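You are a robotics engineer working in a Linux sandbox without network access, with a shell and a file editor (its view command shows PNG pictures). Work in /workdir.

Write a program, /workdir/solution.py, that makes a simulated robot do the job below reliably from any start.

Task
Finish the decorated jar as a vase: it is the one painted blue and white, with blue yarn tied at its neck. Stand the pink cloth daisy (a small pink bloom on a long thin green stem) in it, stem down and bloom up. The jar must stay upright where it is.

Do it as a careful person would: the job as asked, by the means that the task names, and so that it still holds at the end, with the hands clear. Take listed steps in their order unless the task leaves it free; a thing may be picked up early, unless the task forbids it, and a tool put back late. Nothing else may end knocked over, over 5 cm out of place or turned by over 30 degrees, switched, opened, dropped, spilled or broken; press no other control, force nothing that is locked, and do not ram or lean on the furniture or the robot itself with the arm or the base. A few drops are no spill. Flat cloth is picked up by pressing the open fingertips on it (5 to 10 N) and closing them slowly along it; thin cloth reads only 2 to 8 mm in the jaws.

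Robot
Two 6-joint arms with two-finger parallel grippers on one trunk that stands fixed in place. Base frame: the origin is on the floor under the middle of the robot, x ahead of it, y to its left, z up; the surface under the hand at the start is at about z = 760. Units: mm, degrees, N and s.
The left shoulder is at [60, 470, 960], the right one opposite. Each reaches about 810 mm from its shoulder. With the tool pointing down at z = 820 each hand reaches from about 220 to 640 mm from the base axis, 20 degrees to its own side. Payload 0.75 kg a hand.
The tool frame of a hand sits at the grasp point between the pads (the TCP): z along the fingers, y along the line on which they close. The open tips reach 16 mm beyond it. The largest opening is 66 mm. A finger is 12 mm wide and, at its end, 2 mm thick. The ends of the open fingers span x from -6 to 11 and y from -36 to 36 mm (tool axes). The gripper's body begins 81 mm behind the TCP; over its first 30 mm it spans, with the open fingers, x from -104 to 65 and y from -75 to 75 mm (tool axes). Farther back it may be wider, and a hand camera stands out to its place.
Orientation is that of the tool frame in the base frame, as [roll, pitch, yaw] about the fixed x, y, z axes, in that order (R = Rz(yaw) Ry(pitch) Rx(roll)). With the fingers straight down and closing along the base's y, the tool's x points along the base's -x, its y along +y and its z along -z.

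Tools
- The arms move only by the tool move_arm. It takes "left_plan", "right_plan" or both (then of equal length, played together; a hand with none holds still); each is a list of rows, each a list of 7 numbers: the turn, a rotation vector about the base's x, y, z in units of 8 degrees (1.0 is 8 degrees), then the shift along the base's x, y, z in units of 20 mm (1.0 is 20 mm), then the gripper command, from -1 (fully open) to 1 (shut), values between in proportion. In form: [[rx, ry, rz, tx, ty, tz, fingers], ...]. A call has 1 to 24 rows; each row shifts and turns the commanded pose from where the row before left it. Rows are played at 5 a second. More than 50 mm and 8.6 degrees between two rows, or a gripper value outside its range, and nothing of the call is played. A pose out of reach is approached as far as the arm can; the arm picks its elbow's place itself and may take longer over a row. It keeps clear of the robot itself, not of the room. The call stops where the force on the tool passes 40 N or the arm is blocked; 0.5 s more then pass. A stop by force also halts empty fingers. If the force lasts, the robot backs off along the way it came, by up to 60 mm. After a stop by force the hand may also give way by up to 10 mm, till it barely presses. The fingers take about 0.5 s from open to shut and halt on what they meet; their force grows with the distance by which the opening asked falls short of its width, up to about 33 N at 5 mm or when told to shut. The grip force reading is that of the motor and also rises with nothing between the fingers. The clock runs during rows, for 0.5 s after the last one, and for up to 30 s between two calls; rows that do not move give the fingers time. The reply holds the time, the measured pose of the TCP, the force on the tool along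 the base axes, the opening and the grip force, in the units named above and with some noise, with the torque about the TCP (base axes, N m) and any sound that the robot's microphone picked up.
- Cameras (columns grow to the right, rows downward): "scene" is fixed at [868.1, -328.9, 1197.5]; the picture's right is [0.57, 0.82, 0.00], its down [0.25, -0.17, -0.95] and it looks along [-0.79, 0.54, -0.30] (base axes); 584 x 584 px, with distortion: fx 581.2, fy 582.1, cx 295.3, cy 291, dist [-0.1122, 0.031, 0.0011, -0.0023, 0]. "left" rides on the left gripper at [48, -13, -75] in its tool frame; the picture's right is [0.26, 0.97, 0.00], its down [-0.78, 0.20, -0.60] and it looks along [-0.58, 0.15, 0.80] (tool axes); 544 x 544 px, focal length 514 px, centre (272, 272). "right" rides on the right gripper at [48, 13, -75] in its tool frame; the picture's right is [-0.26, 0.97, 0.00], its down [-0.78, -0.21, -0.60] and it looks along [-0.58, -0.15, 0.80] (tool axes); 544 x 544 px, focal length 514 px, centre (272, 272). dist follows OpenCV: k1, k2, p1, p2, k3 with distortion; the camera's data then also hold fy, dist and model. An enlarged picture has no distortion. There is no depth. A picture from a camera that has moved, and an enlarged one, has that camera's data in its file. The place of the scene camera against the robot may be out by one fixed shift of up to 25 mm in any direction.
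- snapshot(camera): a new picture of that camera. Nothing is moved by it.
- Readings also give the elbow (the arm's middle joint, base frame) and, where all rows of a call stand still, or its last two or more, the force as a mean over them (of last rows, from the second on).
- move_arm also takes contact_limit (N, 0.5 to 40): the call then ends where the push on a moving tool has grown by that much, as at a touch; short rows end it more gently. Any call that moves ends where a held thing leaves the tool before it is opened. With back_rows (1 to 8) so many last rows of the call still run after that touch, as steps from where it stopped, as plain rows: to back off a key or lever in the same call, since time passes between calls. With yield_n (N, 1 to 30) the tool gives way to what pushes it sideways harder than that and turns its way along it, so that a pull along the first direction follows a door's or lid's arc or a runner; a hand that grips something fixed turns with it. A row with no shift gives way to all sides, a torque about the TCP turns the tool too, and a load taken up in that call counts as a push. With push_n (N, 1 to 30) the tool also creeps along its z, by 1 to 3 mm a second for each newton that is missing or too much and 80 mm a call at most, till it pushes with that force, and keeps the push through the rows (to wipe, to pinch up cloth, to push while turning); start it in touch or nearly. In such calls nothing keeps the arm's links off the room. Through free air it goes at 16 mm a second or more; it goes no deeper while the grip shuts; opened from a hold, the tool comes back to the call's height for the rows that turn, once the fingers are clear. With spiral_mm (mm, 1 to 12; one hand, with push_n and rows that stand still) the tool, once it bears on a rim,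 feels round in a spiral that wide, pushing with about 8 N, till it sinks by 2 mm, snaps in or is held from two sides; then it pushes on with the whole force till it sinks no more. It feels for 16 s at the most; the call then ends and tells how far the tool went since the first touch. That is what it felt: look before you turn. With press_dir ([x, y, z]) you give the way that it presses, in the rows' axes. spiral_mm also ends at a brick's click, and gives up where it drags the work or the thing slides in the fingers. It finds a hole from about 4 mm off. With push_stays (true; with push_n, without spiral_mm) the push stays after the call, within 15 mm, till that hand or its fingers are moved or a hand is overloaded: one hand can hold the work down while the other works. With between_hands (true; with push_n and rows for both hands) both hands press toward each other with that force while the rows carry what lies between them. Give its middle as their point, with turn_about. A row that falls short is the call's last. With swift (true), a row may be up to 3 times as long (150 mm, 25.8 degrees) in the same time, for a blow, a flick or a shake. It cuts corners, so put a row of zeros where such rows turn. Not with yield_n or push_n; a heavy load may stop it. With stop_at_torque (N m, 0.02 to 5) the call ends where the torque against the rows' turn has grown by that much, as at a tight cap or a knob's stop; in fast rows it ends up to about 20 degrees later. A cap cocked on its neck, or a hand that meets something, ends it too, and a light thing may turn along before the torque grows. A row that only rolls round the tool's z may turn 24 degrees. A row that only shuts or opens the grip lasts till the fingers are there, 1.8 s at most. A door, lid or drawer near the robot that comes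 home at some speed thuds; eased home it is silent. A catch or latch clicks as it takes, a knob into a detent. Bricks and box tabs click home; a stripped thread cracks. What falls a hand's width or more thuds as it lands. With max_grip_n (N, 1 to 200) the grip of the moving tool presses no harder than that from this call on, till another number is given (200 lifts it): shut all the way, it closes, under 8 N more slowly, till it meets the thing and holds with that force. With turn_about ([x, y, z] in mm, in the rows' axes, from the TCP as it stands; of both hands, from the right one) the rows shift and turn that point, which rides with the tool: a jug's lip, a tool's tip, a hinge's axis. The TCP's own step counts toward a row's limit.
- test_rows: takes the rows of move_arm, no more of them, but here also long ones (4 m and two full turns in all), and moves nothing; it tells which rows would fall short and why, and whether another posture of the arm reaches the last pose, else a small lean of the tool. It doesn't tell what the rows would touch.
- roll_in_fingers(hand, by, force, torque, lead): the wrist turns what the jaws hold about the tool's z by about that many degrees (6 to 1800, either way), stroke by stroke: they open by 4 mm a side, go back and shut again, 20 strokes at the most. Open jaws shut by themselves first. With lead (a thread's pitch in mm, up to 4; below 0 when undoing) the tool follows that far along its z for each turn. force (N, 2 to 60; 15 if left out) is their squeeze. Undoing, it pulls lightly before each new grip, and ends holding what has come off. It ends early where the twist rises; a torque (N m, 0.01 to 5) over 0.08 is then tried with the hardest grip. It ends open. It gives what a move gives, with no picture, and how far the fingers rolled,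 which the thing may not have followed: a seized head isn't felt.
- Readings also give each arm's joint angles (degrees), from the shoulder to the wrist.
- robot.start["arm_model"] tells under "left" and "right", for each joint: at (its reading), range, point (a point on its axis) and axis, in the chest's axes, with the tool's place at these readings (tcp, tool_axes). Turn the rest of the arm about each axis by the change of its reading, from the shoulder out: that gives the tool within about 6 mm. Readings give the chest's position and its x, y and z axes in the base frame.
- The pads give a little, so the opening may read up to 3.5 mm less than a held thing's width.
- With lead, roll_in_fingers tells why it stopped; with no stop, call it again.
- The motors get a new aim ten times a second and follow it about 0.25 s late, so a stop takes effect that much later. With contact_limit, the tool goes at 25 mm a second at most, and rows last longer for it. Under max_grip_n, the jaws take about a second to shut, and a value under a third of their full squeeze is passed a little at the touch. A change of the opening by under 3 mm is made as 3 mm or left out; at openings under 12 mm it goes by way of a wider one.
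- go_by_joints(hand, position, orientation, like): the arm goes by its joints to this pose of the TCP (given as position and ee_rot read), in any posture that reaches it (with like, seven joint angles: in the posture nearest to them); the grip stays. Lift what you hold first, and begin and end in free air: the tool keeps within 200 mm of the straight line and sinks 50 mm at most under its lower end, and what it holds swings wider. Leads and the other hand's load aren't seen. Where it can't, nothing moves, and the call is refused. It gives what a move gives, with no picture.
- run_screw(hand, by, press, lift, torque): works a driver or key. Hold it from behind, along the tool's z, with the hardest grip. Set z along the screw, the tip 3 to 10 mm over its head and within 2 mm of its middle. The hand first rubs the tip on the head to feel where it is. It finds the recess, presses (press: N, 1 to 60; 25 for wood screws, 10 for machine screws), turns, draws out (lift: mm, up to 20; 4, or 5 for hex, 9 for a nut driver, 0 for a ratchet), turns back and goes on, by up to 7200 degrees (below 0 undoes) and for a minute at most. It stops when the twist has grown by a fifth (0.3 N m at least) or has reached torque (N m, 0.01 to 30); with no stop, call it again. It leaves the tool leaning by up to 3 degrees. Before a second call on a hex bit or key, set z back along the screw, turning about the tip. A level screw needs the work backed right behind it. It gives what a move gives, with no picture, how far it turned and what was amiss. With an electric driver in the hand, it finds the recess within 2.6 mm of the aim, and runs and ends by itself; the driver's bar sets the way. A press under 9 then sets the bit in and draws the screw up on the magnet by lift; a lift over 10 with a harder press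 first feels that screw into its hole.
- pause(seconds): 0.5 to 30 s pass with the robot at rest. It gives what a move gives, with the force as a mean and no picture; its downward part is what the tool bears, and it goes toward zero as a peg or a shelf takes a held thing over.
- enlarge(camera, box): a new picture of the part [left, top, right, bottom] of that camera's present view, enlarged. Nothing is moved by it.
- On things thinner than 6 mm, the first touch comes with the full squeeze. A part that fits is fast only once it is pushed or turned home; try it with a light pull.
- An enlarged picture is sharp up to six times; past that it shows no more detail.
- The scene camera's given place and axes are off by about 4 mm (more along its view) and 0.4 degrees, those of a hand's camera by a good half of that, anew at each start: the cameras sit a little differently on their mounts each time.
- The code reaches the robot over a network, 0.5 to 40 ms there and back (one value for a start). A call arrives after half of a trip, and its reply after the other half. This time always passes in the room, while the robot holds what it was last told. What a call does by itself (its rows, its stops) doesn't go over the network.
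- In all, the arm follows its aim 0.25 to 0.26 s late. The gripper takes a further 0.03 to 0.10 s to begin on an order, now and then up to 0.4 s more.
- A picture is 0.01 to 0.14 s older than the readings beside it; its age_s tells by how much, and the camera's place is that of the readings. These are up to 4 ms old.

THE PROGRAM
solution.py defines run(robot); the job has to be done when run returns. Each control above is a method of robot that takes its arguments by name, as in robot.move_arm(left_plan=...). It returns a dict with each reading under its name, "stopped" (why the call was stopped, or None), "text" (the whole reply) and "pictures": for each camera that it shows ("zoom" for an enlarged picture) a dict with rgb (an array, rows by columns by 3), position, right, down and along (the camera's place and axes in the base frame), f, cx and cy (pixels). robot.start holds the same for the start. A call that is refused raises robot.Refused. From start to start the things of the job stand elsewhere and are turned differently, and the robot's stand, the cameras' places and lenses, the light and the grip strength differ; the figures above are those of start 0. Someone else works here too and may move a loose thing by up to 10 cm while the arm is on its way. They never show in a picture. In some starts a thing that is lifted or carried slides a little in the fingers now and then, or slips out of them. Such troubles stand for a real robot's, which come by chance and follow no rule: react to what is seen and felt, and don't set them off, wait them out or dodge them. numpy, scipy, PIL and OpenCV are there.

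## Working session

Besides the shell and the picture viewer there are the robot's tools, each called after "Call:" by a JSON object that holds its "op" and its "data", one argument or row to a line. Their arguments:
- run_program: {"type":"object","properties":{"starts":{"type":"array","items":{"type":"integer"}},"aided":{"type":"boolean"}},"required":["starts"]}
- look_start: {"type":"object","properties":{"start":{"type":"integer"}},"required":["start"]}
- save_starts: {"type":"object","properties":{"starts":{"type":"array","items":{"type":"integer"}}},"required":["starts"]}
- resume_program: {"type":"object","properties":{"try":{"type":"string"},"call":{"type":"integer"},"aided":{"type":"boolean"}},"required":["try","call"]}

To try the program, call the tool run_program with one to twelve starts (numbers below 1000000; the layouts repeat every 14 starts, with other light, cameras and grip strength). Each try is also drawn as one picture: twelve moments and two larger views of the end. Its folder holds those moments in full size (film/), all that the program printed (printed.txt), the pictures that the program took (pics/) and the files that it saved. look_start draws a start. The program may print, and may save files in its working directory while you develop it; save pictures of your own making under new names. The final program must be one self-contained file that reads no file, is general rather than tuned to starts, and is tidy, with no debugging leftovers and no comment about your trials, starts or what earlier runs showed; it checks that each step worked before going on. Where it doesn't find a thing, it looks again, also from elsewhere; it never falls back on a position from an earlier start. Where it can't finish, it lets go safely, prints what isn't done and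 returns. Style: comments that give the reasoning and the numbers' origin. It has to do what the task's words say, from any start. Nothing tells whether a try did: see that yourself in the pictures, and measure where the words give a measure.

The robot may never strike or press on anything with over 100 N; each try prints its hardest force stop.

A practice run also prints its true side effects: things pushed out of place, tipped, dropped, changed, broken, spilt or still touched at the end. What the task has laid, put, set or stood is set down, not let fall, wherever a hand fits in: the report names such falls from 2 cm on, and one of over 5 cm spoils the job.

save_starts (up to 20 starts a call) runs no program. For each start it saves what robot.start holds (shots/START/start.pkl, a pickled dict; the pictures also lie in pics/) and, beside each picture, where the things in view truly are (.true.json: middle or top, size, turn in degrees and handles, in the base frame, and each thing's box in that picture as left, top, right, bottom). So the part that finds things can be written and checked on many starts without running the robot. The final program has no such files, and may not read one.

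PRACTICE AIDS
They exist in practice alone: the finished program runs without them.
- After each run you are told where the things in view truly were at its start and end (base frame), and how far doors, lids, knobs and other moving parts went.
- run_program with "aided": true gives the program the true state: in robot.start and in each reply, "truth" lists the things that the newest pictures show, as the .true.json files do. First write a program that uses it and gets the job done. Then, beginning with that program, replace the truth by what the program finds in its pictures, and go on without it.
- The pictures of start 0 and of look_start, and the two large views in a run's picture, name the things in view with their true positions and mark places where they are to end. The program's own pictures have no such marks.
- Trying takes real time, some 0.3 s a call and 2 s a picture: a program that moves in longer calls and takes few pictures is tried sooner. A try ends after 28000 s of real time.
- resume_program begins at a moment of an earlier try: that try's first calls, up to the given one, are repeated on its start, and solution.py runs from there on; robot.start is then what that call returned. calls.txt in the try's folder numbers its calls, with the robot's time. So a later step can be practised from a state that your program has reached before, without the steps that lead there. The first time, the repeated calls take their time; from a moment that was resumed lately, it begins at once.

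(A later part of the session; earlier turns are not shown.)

View /workdir/tmp/m0.png

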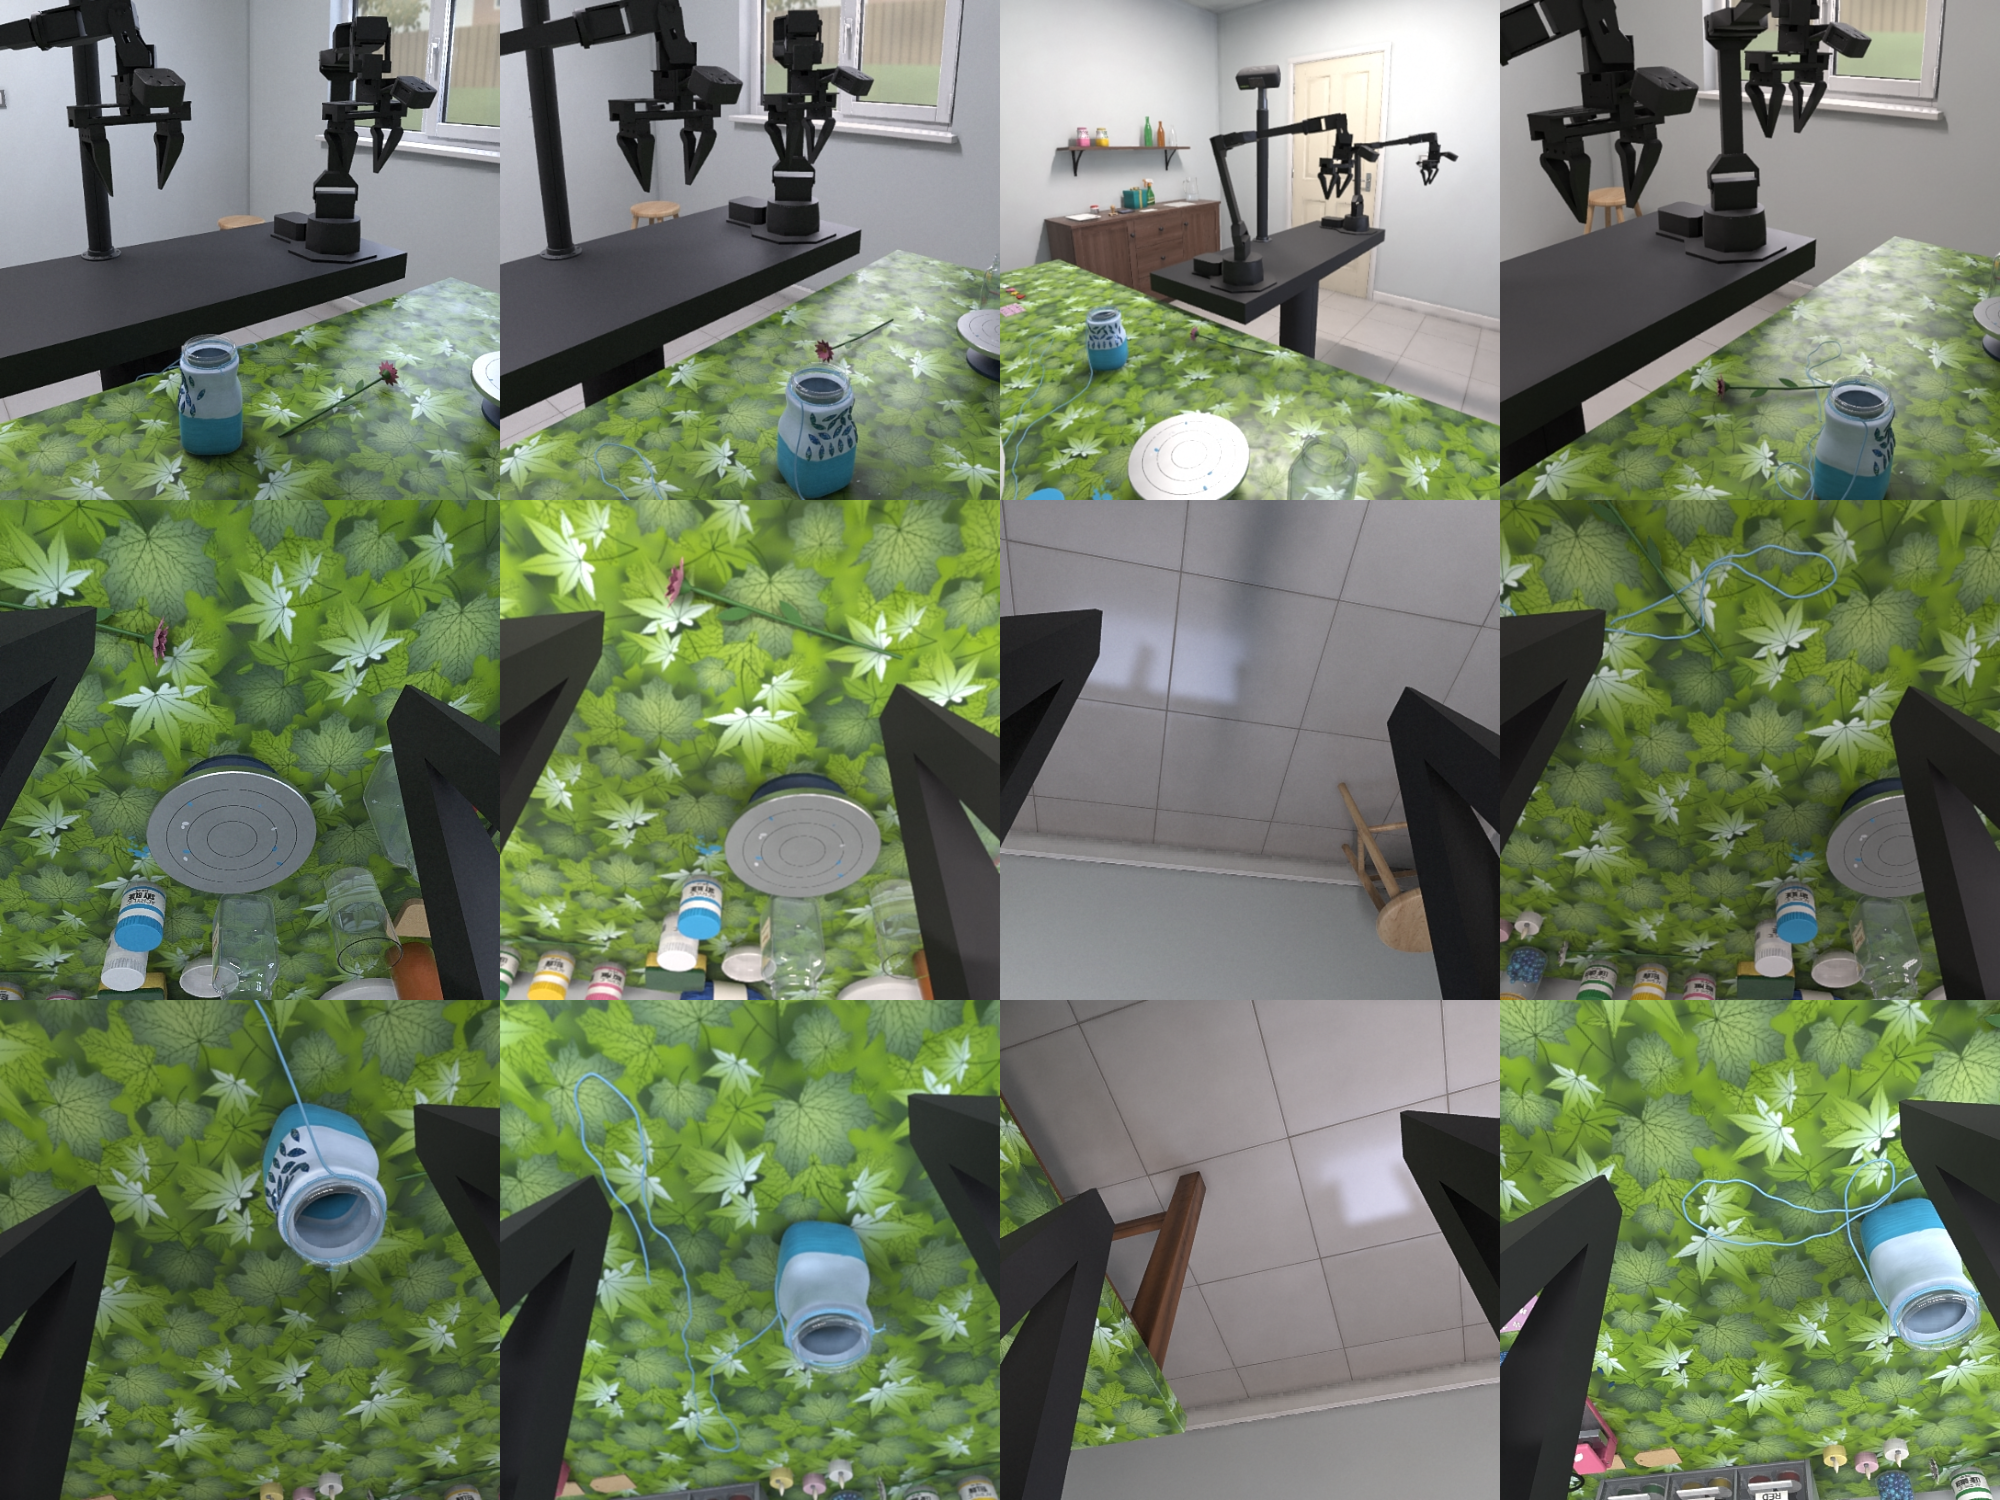

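View /workdir/tmp/m4.png

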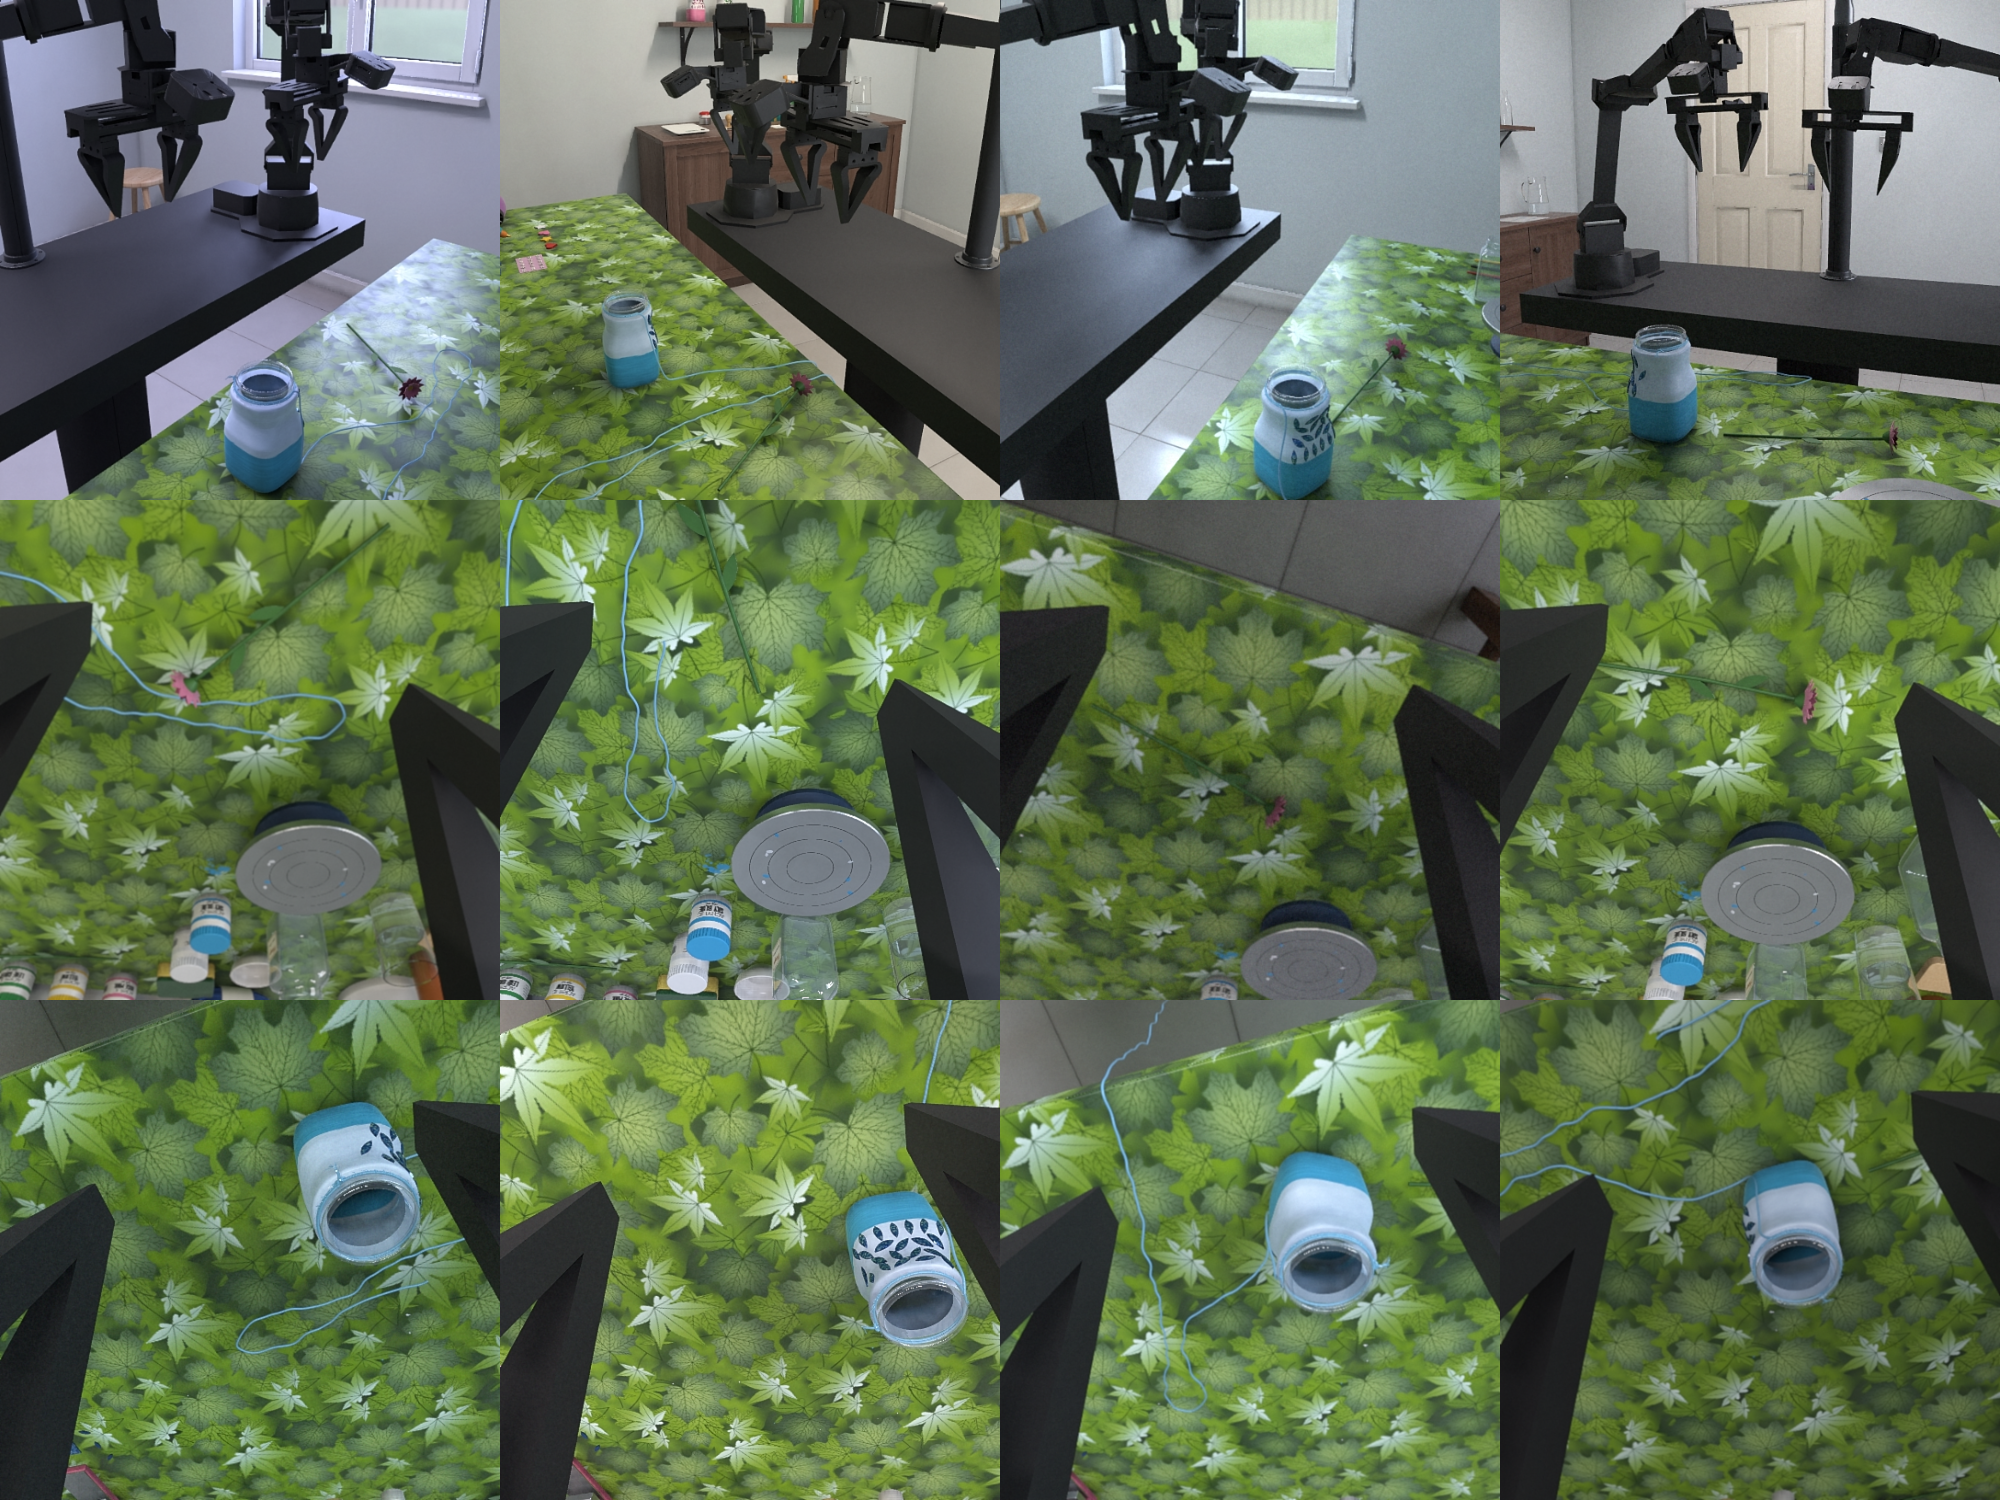

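View /workdir/tmp/m8.png

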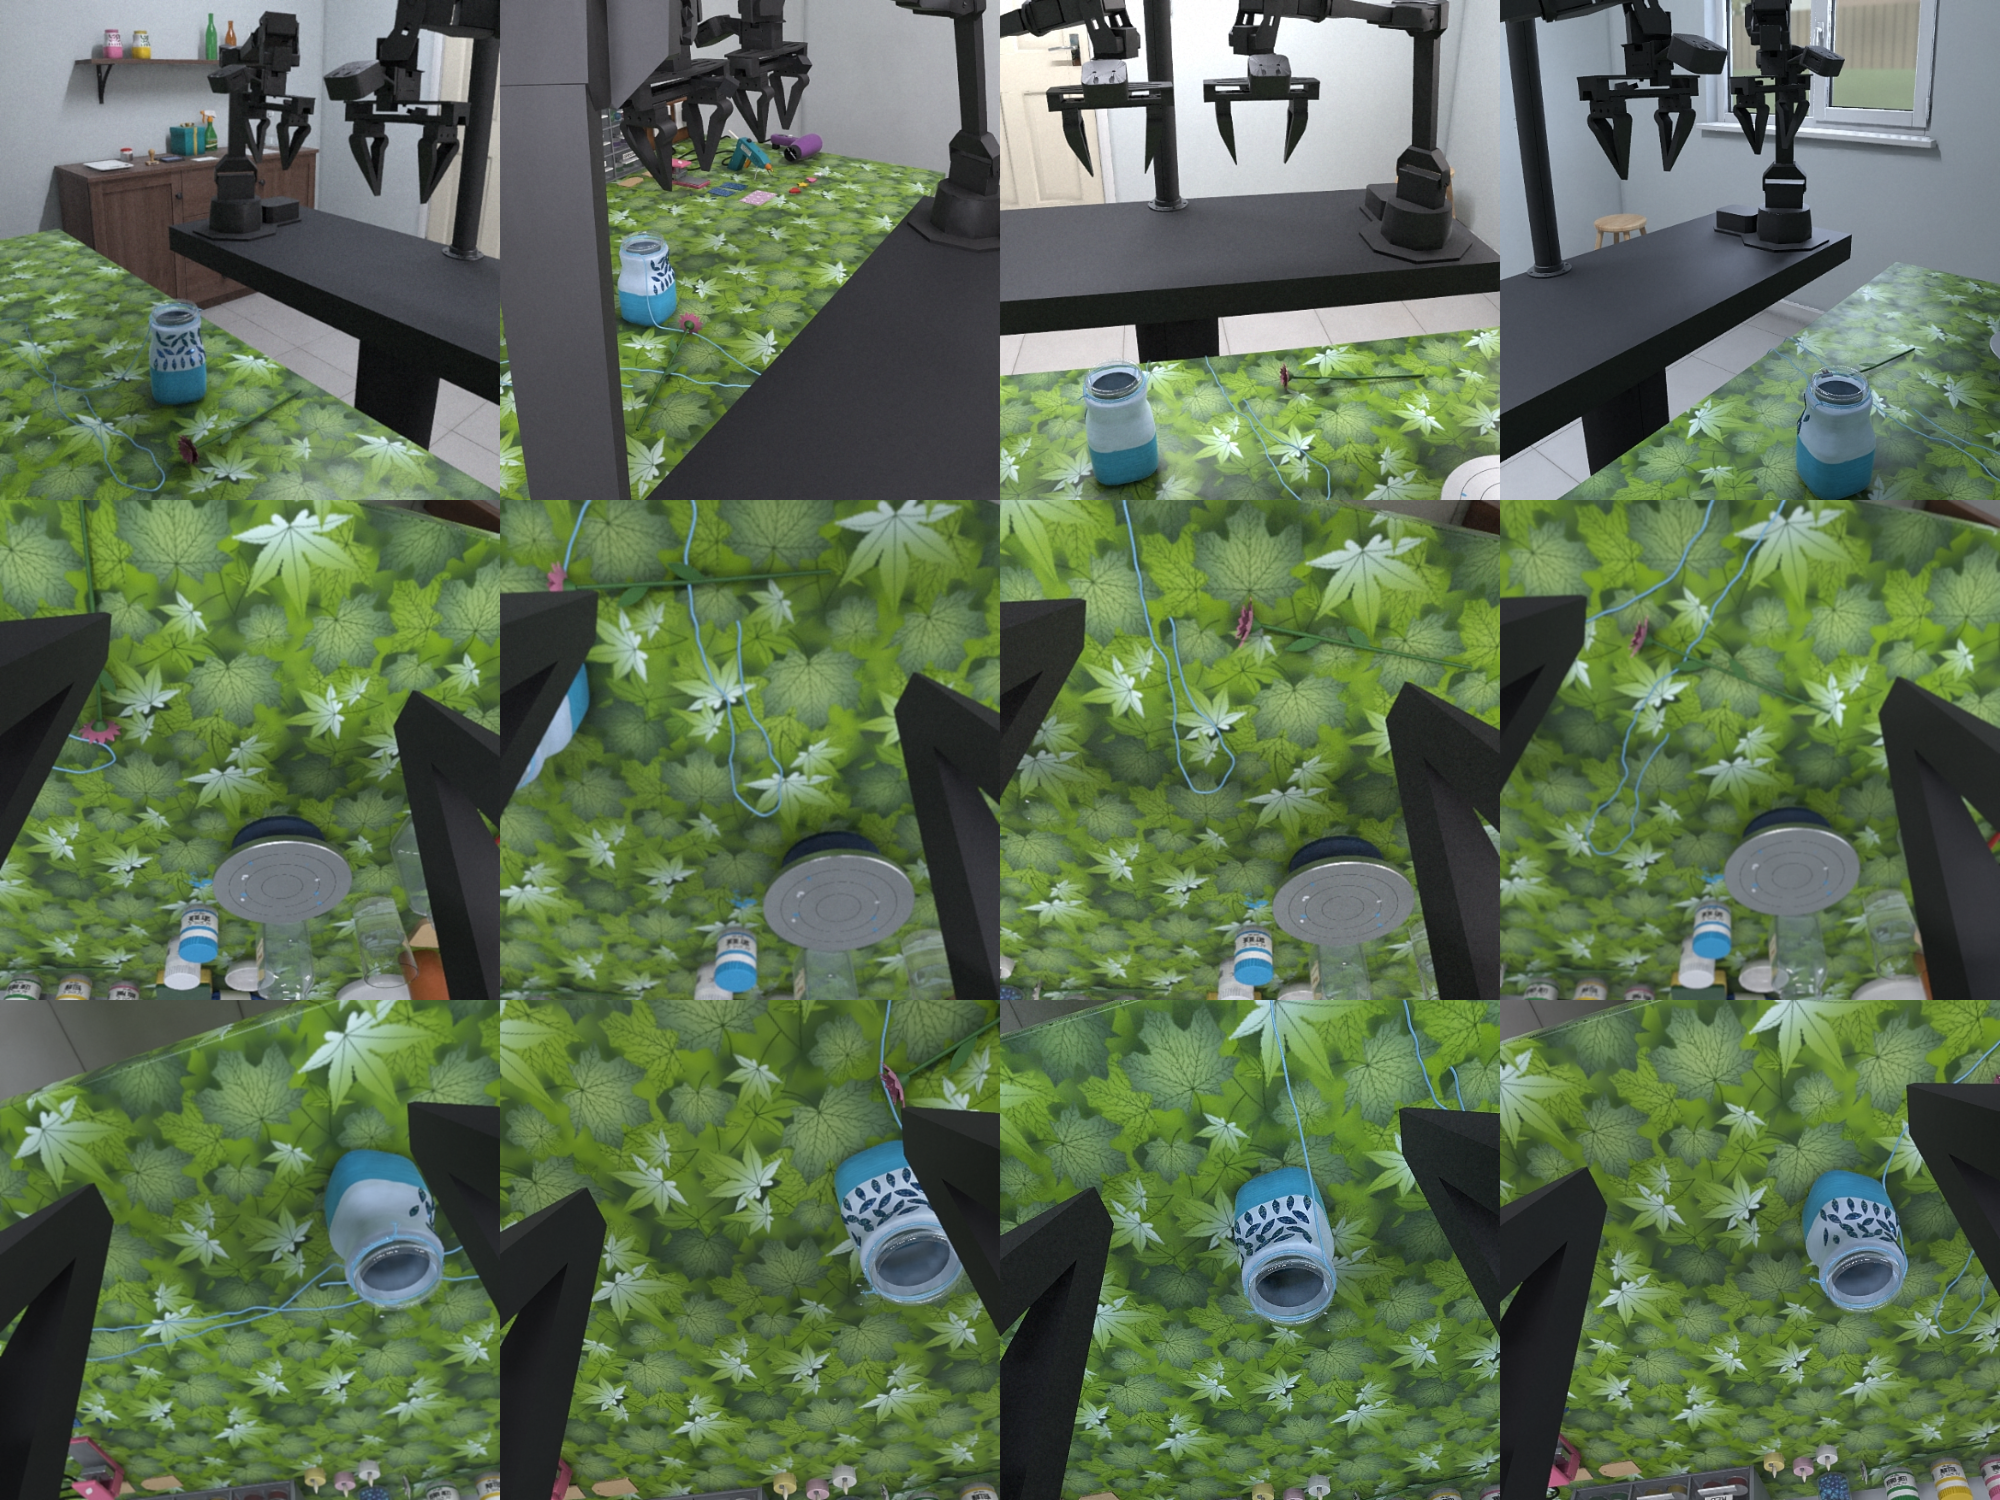

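View /workdir/tmp/m12.png

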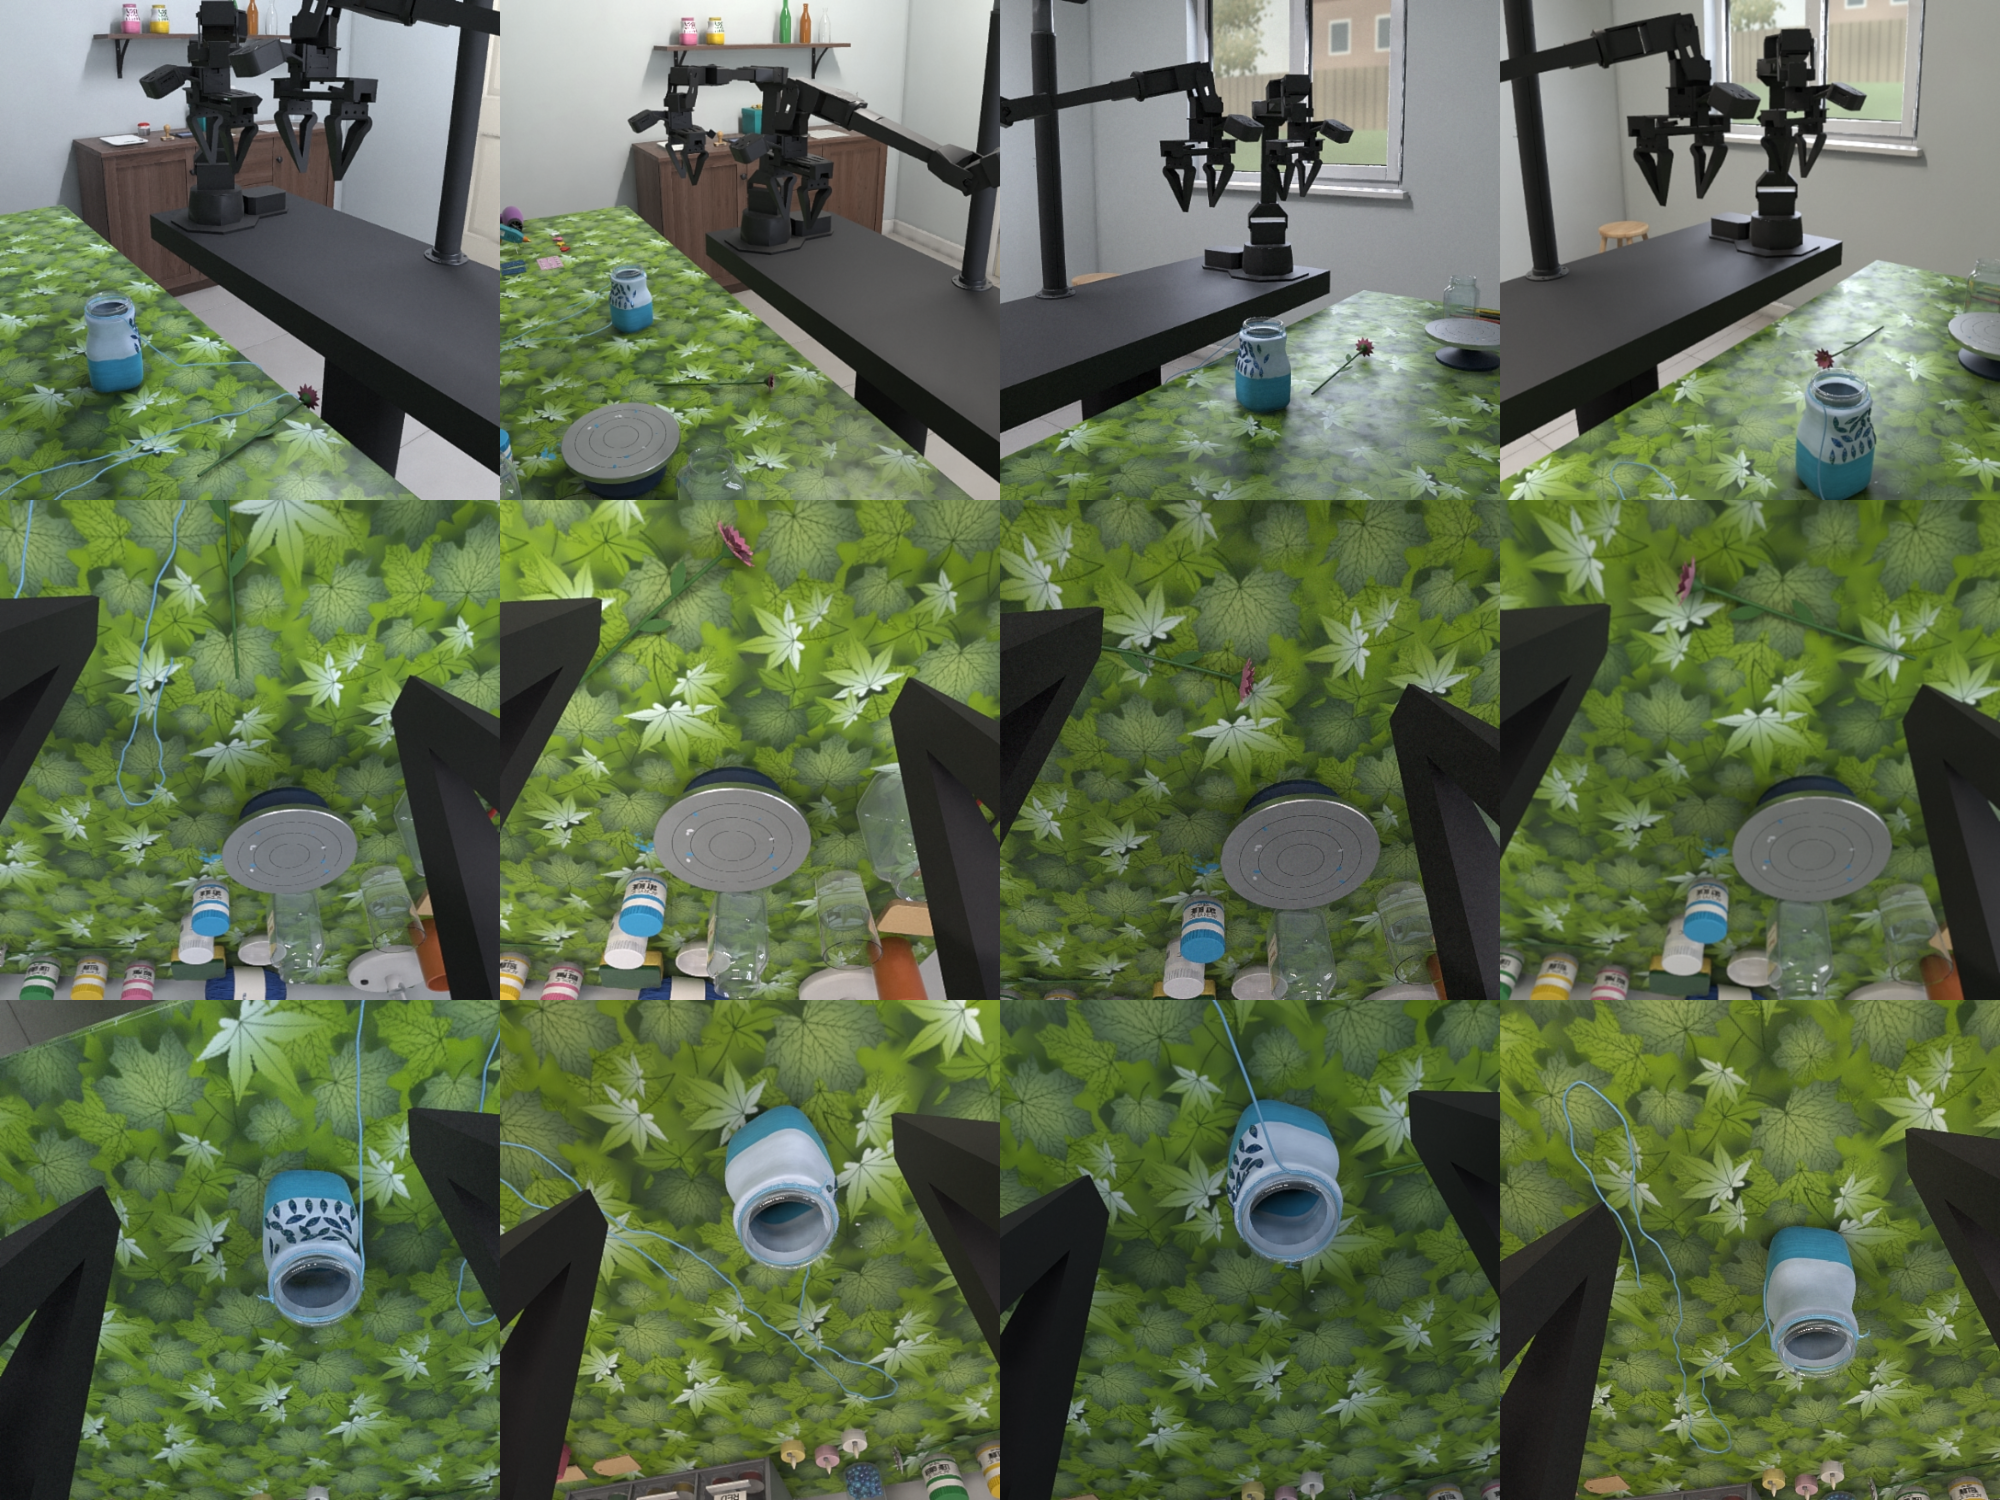

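View /workdir/tmp/m16.png

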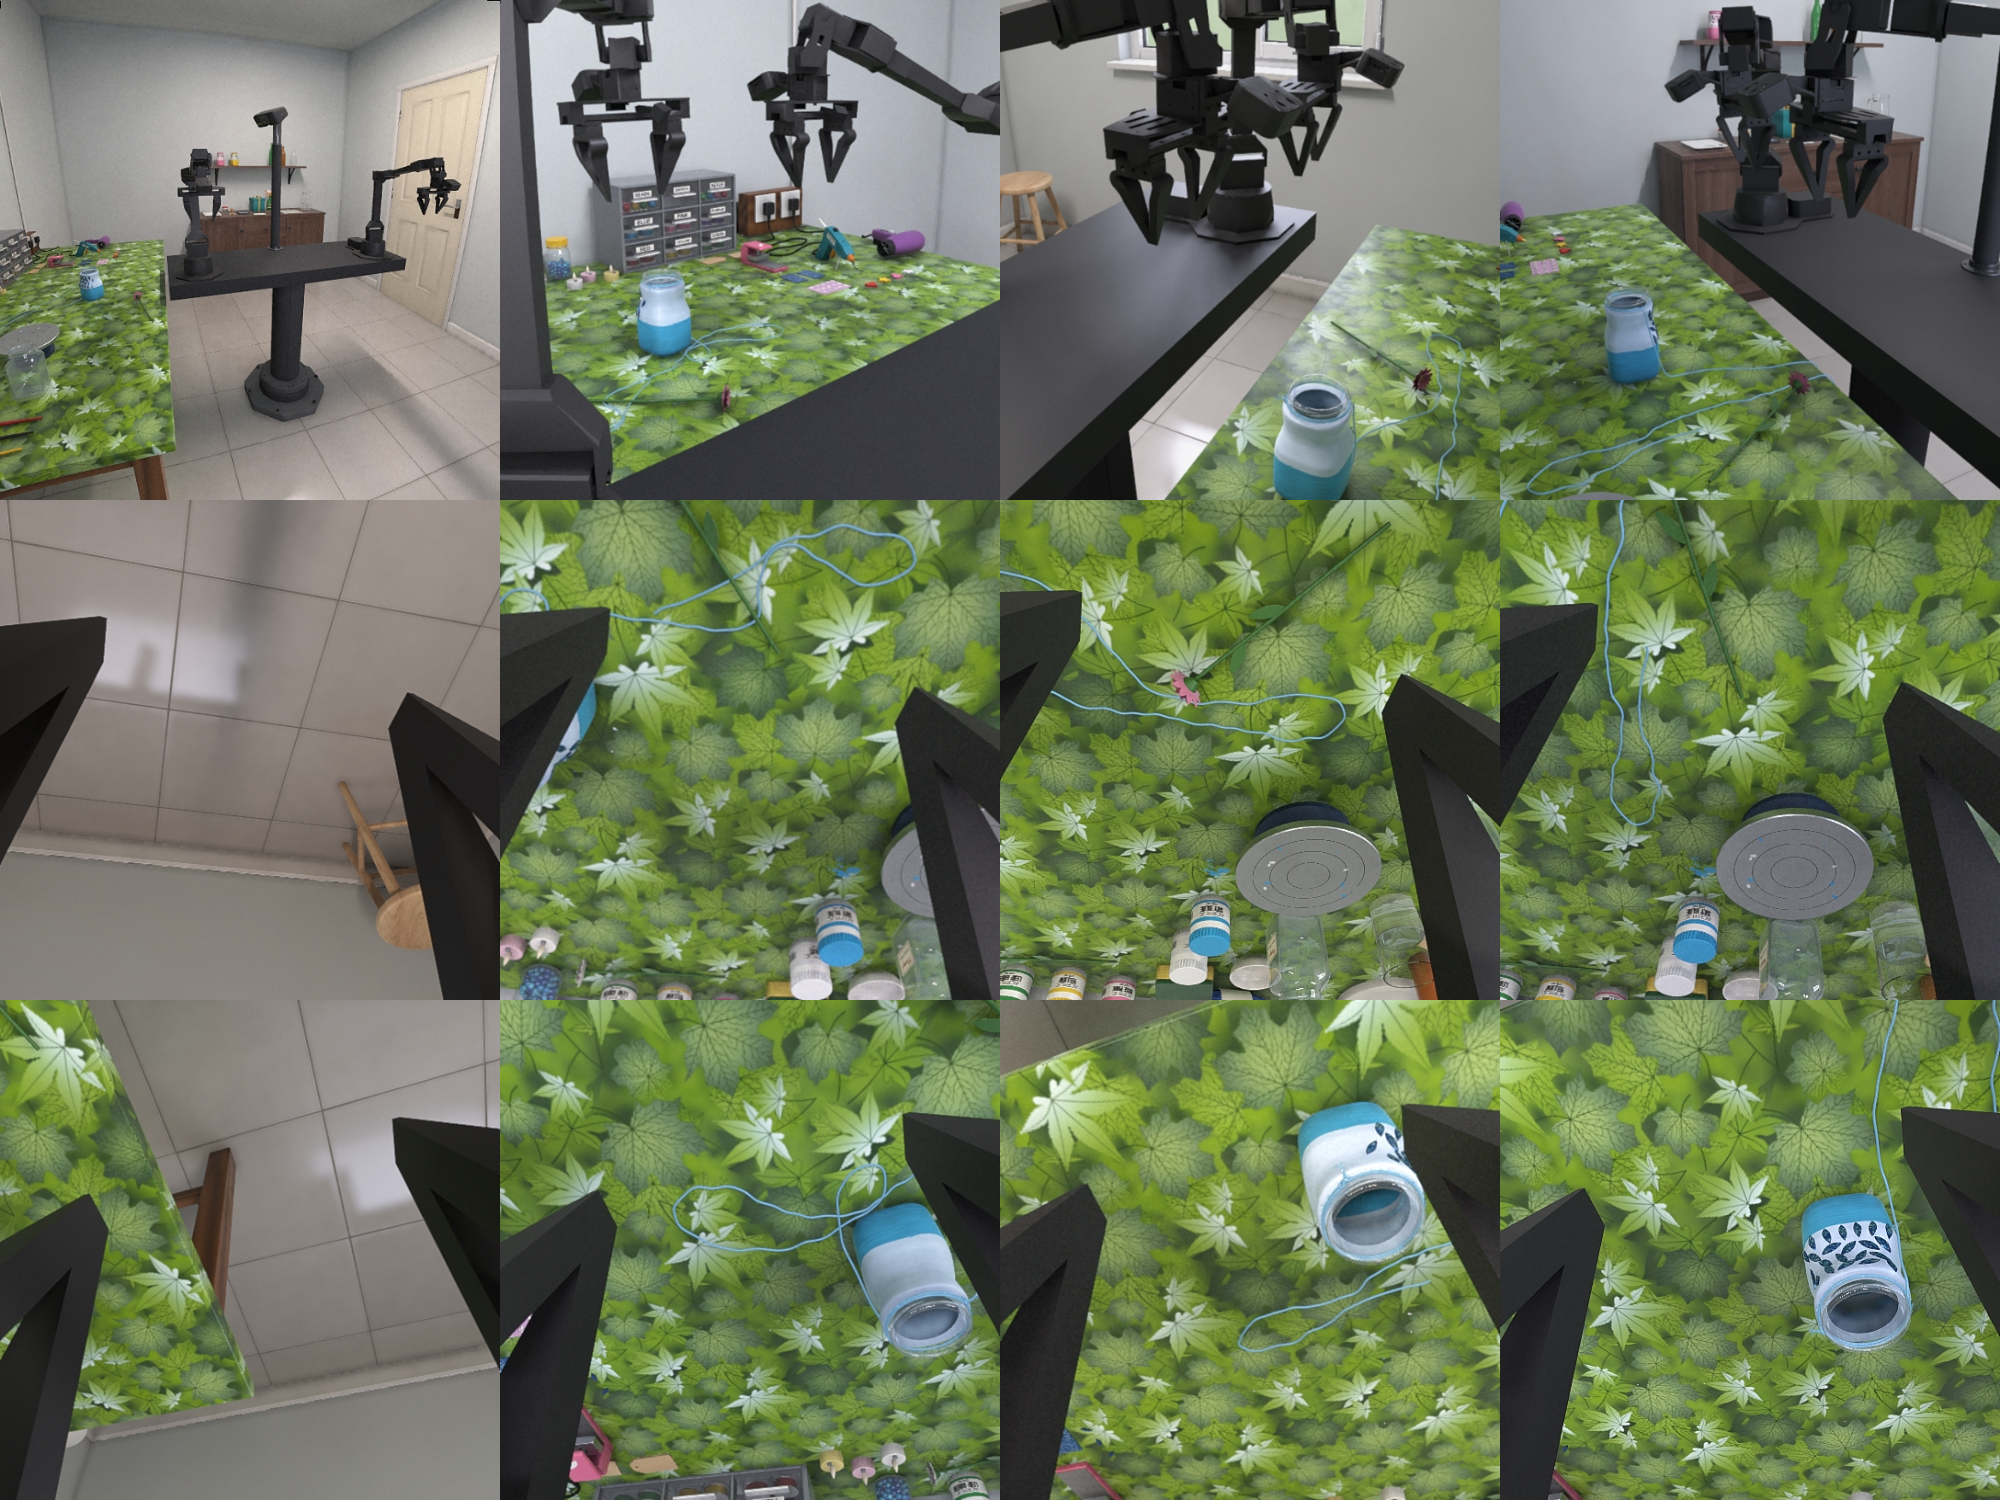

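```bash
cd /workdir; cat > solution.py <<'EOF'
import numpy as np, time, pickle
def show(tag, r):
    print('==', tag, 'stopped', r['stopped'], 'pics', list(r.get('pictures', {})))
    for k in ('clock','left_position','left_ee_rot','left_wrist_force','left_finger_gap','left_grasp_force','left_joint angles'):
        print('   ', k, r.get(k))
def run(robot):
    print([a for a in dir(robot) if not a.startswith('_')])
    t=time.time()
    r = robot.move_arm(left_plan=[[0,0,0,0,0,-1,-1]]*3); show('down60', r); print(r['text']); print(r.keys()); print(time.time()-t)
    r = robot.move_arm(left_plan=[[0,0,0,0,0,0,-1]]*3); show('still', r); print(time.time()-t)
    r = robot.move_arm(left_plan=[[0,0,0,0,0,0,-1]]*3); show('still', r)
    r = robot.move_arm(left_plan=[[0,0,0,0,0,0.1,-1]]); show('up2', r)
    r = robot.move_arm(left_plan=[[0,0,0,0,0,0.1,-1]]); show('up2', r)
    r = robot.move_arm(left_plan=[[0,0,0,0,0,0.1,-1]]); show('up2', r)
    r = robot.move_arm(left_plan=[[0,0,0,0.5,-1,-1,-1]]*6); show('over', r)
    r = robot.enlarge(camera='left', box=[100,50,372,322]); print(r['text'], r.keys()); print({k:(v if k!='rgb' else v.shape) for k,v in r['pictures']['zoom'].items()})
    r = robot.enlarge(camera='scene', box=[310,400,480,530]); print(r['text']); print({k:(v if k!='rgb' else v.shape) for k,v in r['pictures']['zoom'].items()})
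    r = robot.enlarge(camera='scene', box=[170,380,320,530]); print(r['text']); print({k:(v if k!='rgb' else v.shape) for k,v in r['pictures']['zoom'].items()})
    r = robot.snapshot(camera='right'); print(r['text'], r.keys())
    r = robot.move_arm(left_plan=[[0,0,0,0,0,0,1]]*3); show('shut', r)
    r = robot.test_rows(left_plan=[[0,-90/8,0,0,0,0,1]]); print(r)
    r = robot.test_rows(left_plan=[[0,-1,0,0,0,0,1]]*11); print(r)
    r = robot.pause(seconds=0.5); show('pause', r)
    r = robot.go_by_joints(hand='left', position=[420,0,1100], orientation=[180,-89,127-180]); show('joints', r); print(r['text'])
    r = robot.snapshot(camera='scene')
    r = robot.move_arm(left_plan=[[0,0,0,0,0,0,1]]*3); show('still', r)
    print(r['truth'])
    print(time.time()-t)
EOF
```

```text
(no output)
```

Call:
{"op": "run_program", "data": {
  "starts": [0],
  "aided": true
}}

```text
start 0: the program ran to its end; ended at 15 s after 18 calls; force stops 0; side effects: none; picture: runs/002_start0/film.png
truly, at the start (base frame, mm): cloth daisy middle [455.0, 115.0, 781.0], turned 91.0 degrees; leaf-patterned jar middle [405.0, -64.0, 827.0], turned -32.0 degrees; banding wheel head middle [630.0, 320.0, 814.0], turned to -0.0 degrees (shut 0.0, open 360.0); square glass jar middle [565.0, 495.0, 822.0], turned -90.0 degrees; banding wheel middle [630.0, 320.0, 781.0], turned -90.0 degrees
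truly, at the end (base frame, mm): cloth daisy middle [455.0, 115.0, 781.0], turned 91.0 degrees; leaf-patterned jar middle [405.0, -64.0, 827.0], turned -32.0 degrees
truly, parts that move: banding wheel head turns from 0 (shut) to 360 (open) degrees: -0 at the start, -0 to -0 on the way, -0 at the end
 'foot_top_z': [760.0, 802.0]}, {'name': 'length of yarn', 'centre': [231.0, -3.0, 614.0], 'corners': [[372.0, -55.0, 884.0], [235.0, 128.0, 761.0], [222.0, 124.0, 761.0], [213.0, -92.0, 722.0]], 'top_z': 884.0}, {'name': 'square glass jar', 'centre': [565.0, 495.0, 822.0], 'size': [72.0, 72.0, 125.0], 'yaw': -90.0, 'tilt': 0, 'foot_top_z': [760.0, 885.0]}, {'name': 'blue paint pot lid', 'centre': [805.0, 245.0, 818.0], 'size': [54.0, 54.0, 13.0], 'yaw': -80.0, 'tilt': 0, 'foot_top_z': [811.0, 824.0]}, {'name': 'blue paint pot', 'centre': [805.0, 245.0, 790.0], 'size': [54.0, 54.0, 60.0], 'yaw': -80.0, 'tilt': 0, 'foot_top_z': [760.0, 820.0]}], 'pictures': {}}
== pause stopped None pics []
    clock 9.8
    left_position [393.5, 131.6, 908.2]
    left_ee_rot [179.6, -0.4, -179.9]
    left_wrist_force [-7.2, 7.9, 0.3]
    left_finger_gap 0.0
    left_grasp_force 26.1
    left_joint angles [45.4, 27.4, 0.0, 80.2, 0.1, 73.0, 45.4]
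== joints stopped None pics []
    clock 13.9
    left_position [425.8, -2.6, 1075.9]
    left_ee_rot [-178.0, -86.6, -55.5]
    left_wrist_force [10.7, -11.6, -3.9]
    left_finger_gap 0.0
    left_grasp_force 25.4
    left_joint angles [51.6, 15.2, 0.0, 104.0, 175.7, 25.9, 3.6]
clock: 13.9
left_position: [425.8, -2.6, 1075.9]
left_ee_rot: [-178.0, -86.6, -55.5]
left_wrist_force: [10.7, -11.6, -3.9]
left_torque: [-0.18, -0.15, -0.01]
left_finger_gap: 0.0
left_grasp_force: 25.4
left_joint angles: [51.6, 15.2, 0.0, 104.0, 175.7, 25.9, 3.6]
left_elbow: [145.0, 362.8, 1234.1]
right_position: [274.2, -94.2, 1081.7]
right_ee_rot: [-179.3, -0.3, 180.0]
right_wrist_force: [-0.7, -2.8, -2.1]
right_torque: [0.2, -0.06, -0.01]
right_finger_gap: 65.9
right_grasp_force: 0.1
right_joint angles: [60.3, 15.8, 0.0, 64.8, 0.0, 100.1, 60.3]
right_elbow: [128.9, -349.1, 1232.1]
chest position: [0.2, 0.2, 959.9]
chest axes: [[1.0, 0.0, 0.0], [0.0, 1.0, 0.0], [0.0, 0.0, 1.0]]
== still stopped None pics []
    clock 15.0
    left_position [425.4, -2.2, 1075.9]
    left_ee_rot [-178.9, -86.6, -54.6]
    left_wrist_force [8.8, -12.5, -4.5]
    left_finger_gap 0.0
    left_grasp_force 26.1
    left_joint angles [51.6, 15.1, 0.0, 104.1, 175.7, 25.9, 3.7]
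[{'name': 'cloth daisy', 'centre': [455.0, 115.0, 781.0], 'size': [215.0, 42.0, 43.0], 'yaw': 91.0, 'tilt': 0, 'foot_top_z': [759.0, 802.0]}, {'name': 'leaf-patterned jar', 'centre': [405.0, -64.0, 827.0], 'size': [81.0, 81.0, 135.0], 'yaw': -32.0, 'tilt': 0, 'foot_top_z': [760.0, 895.0]}]
8.012245655059814
```

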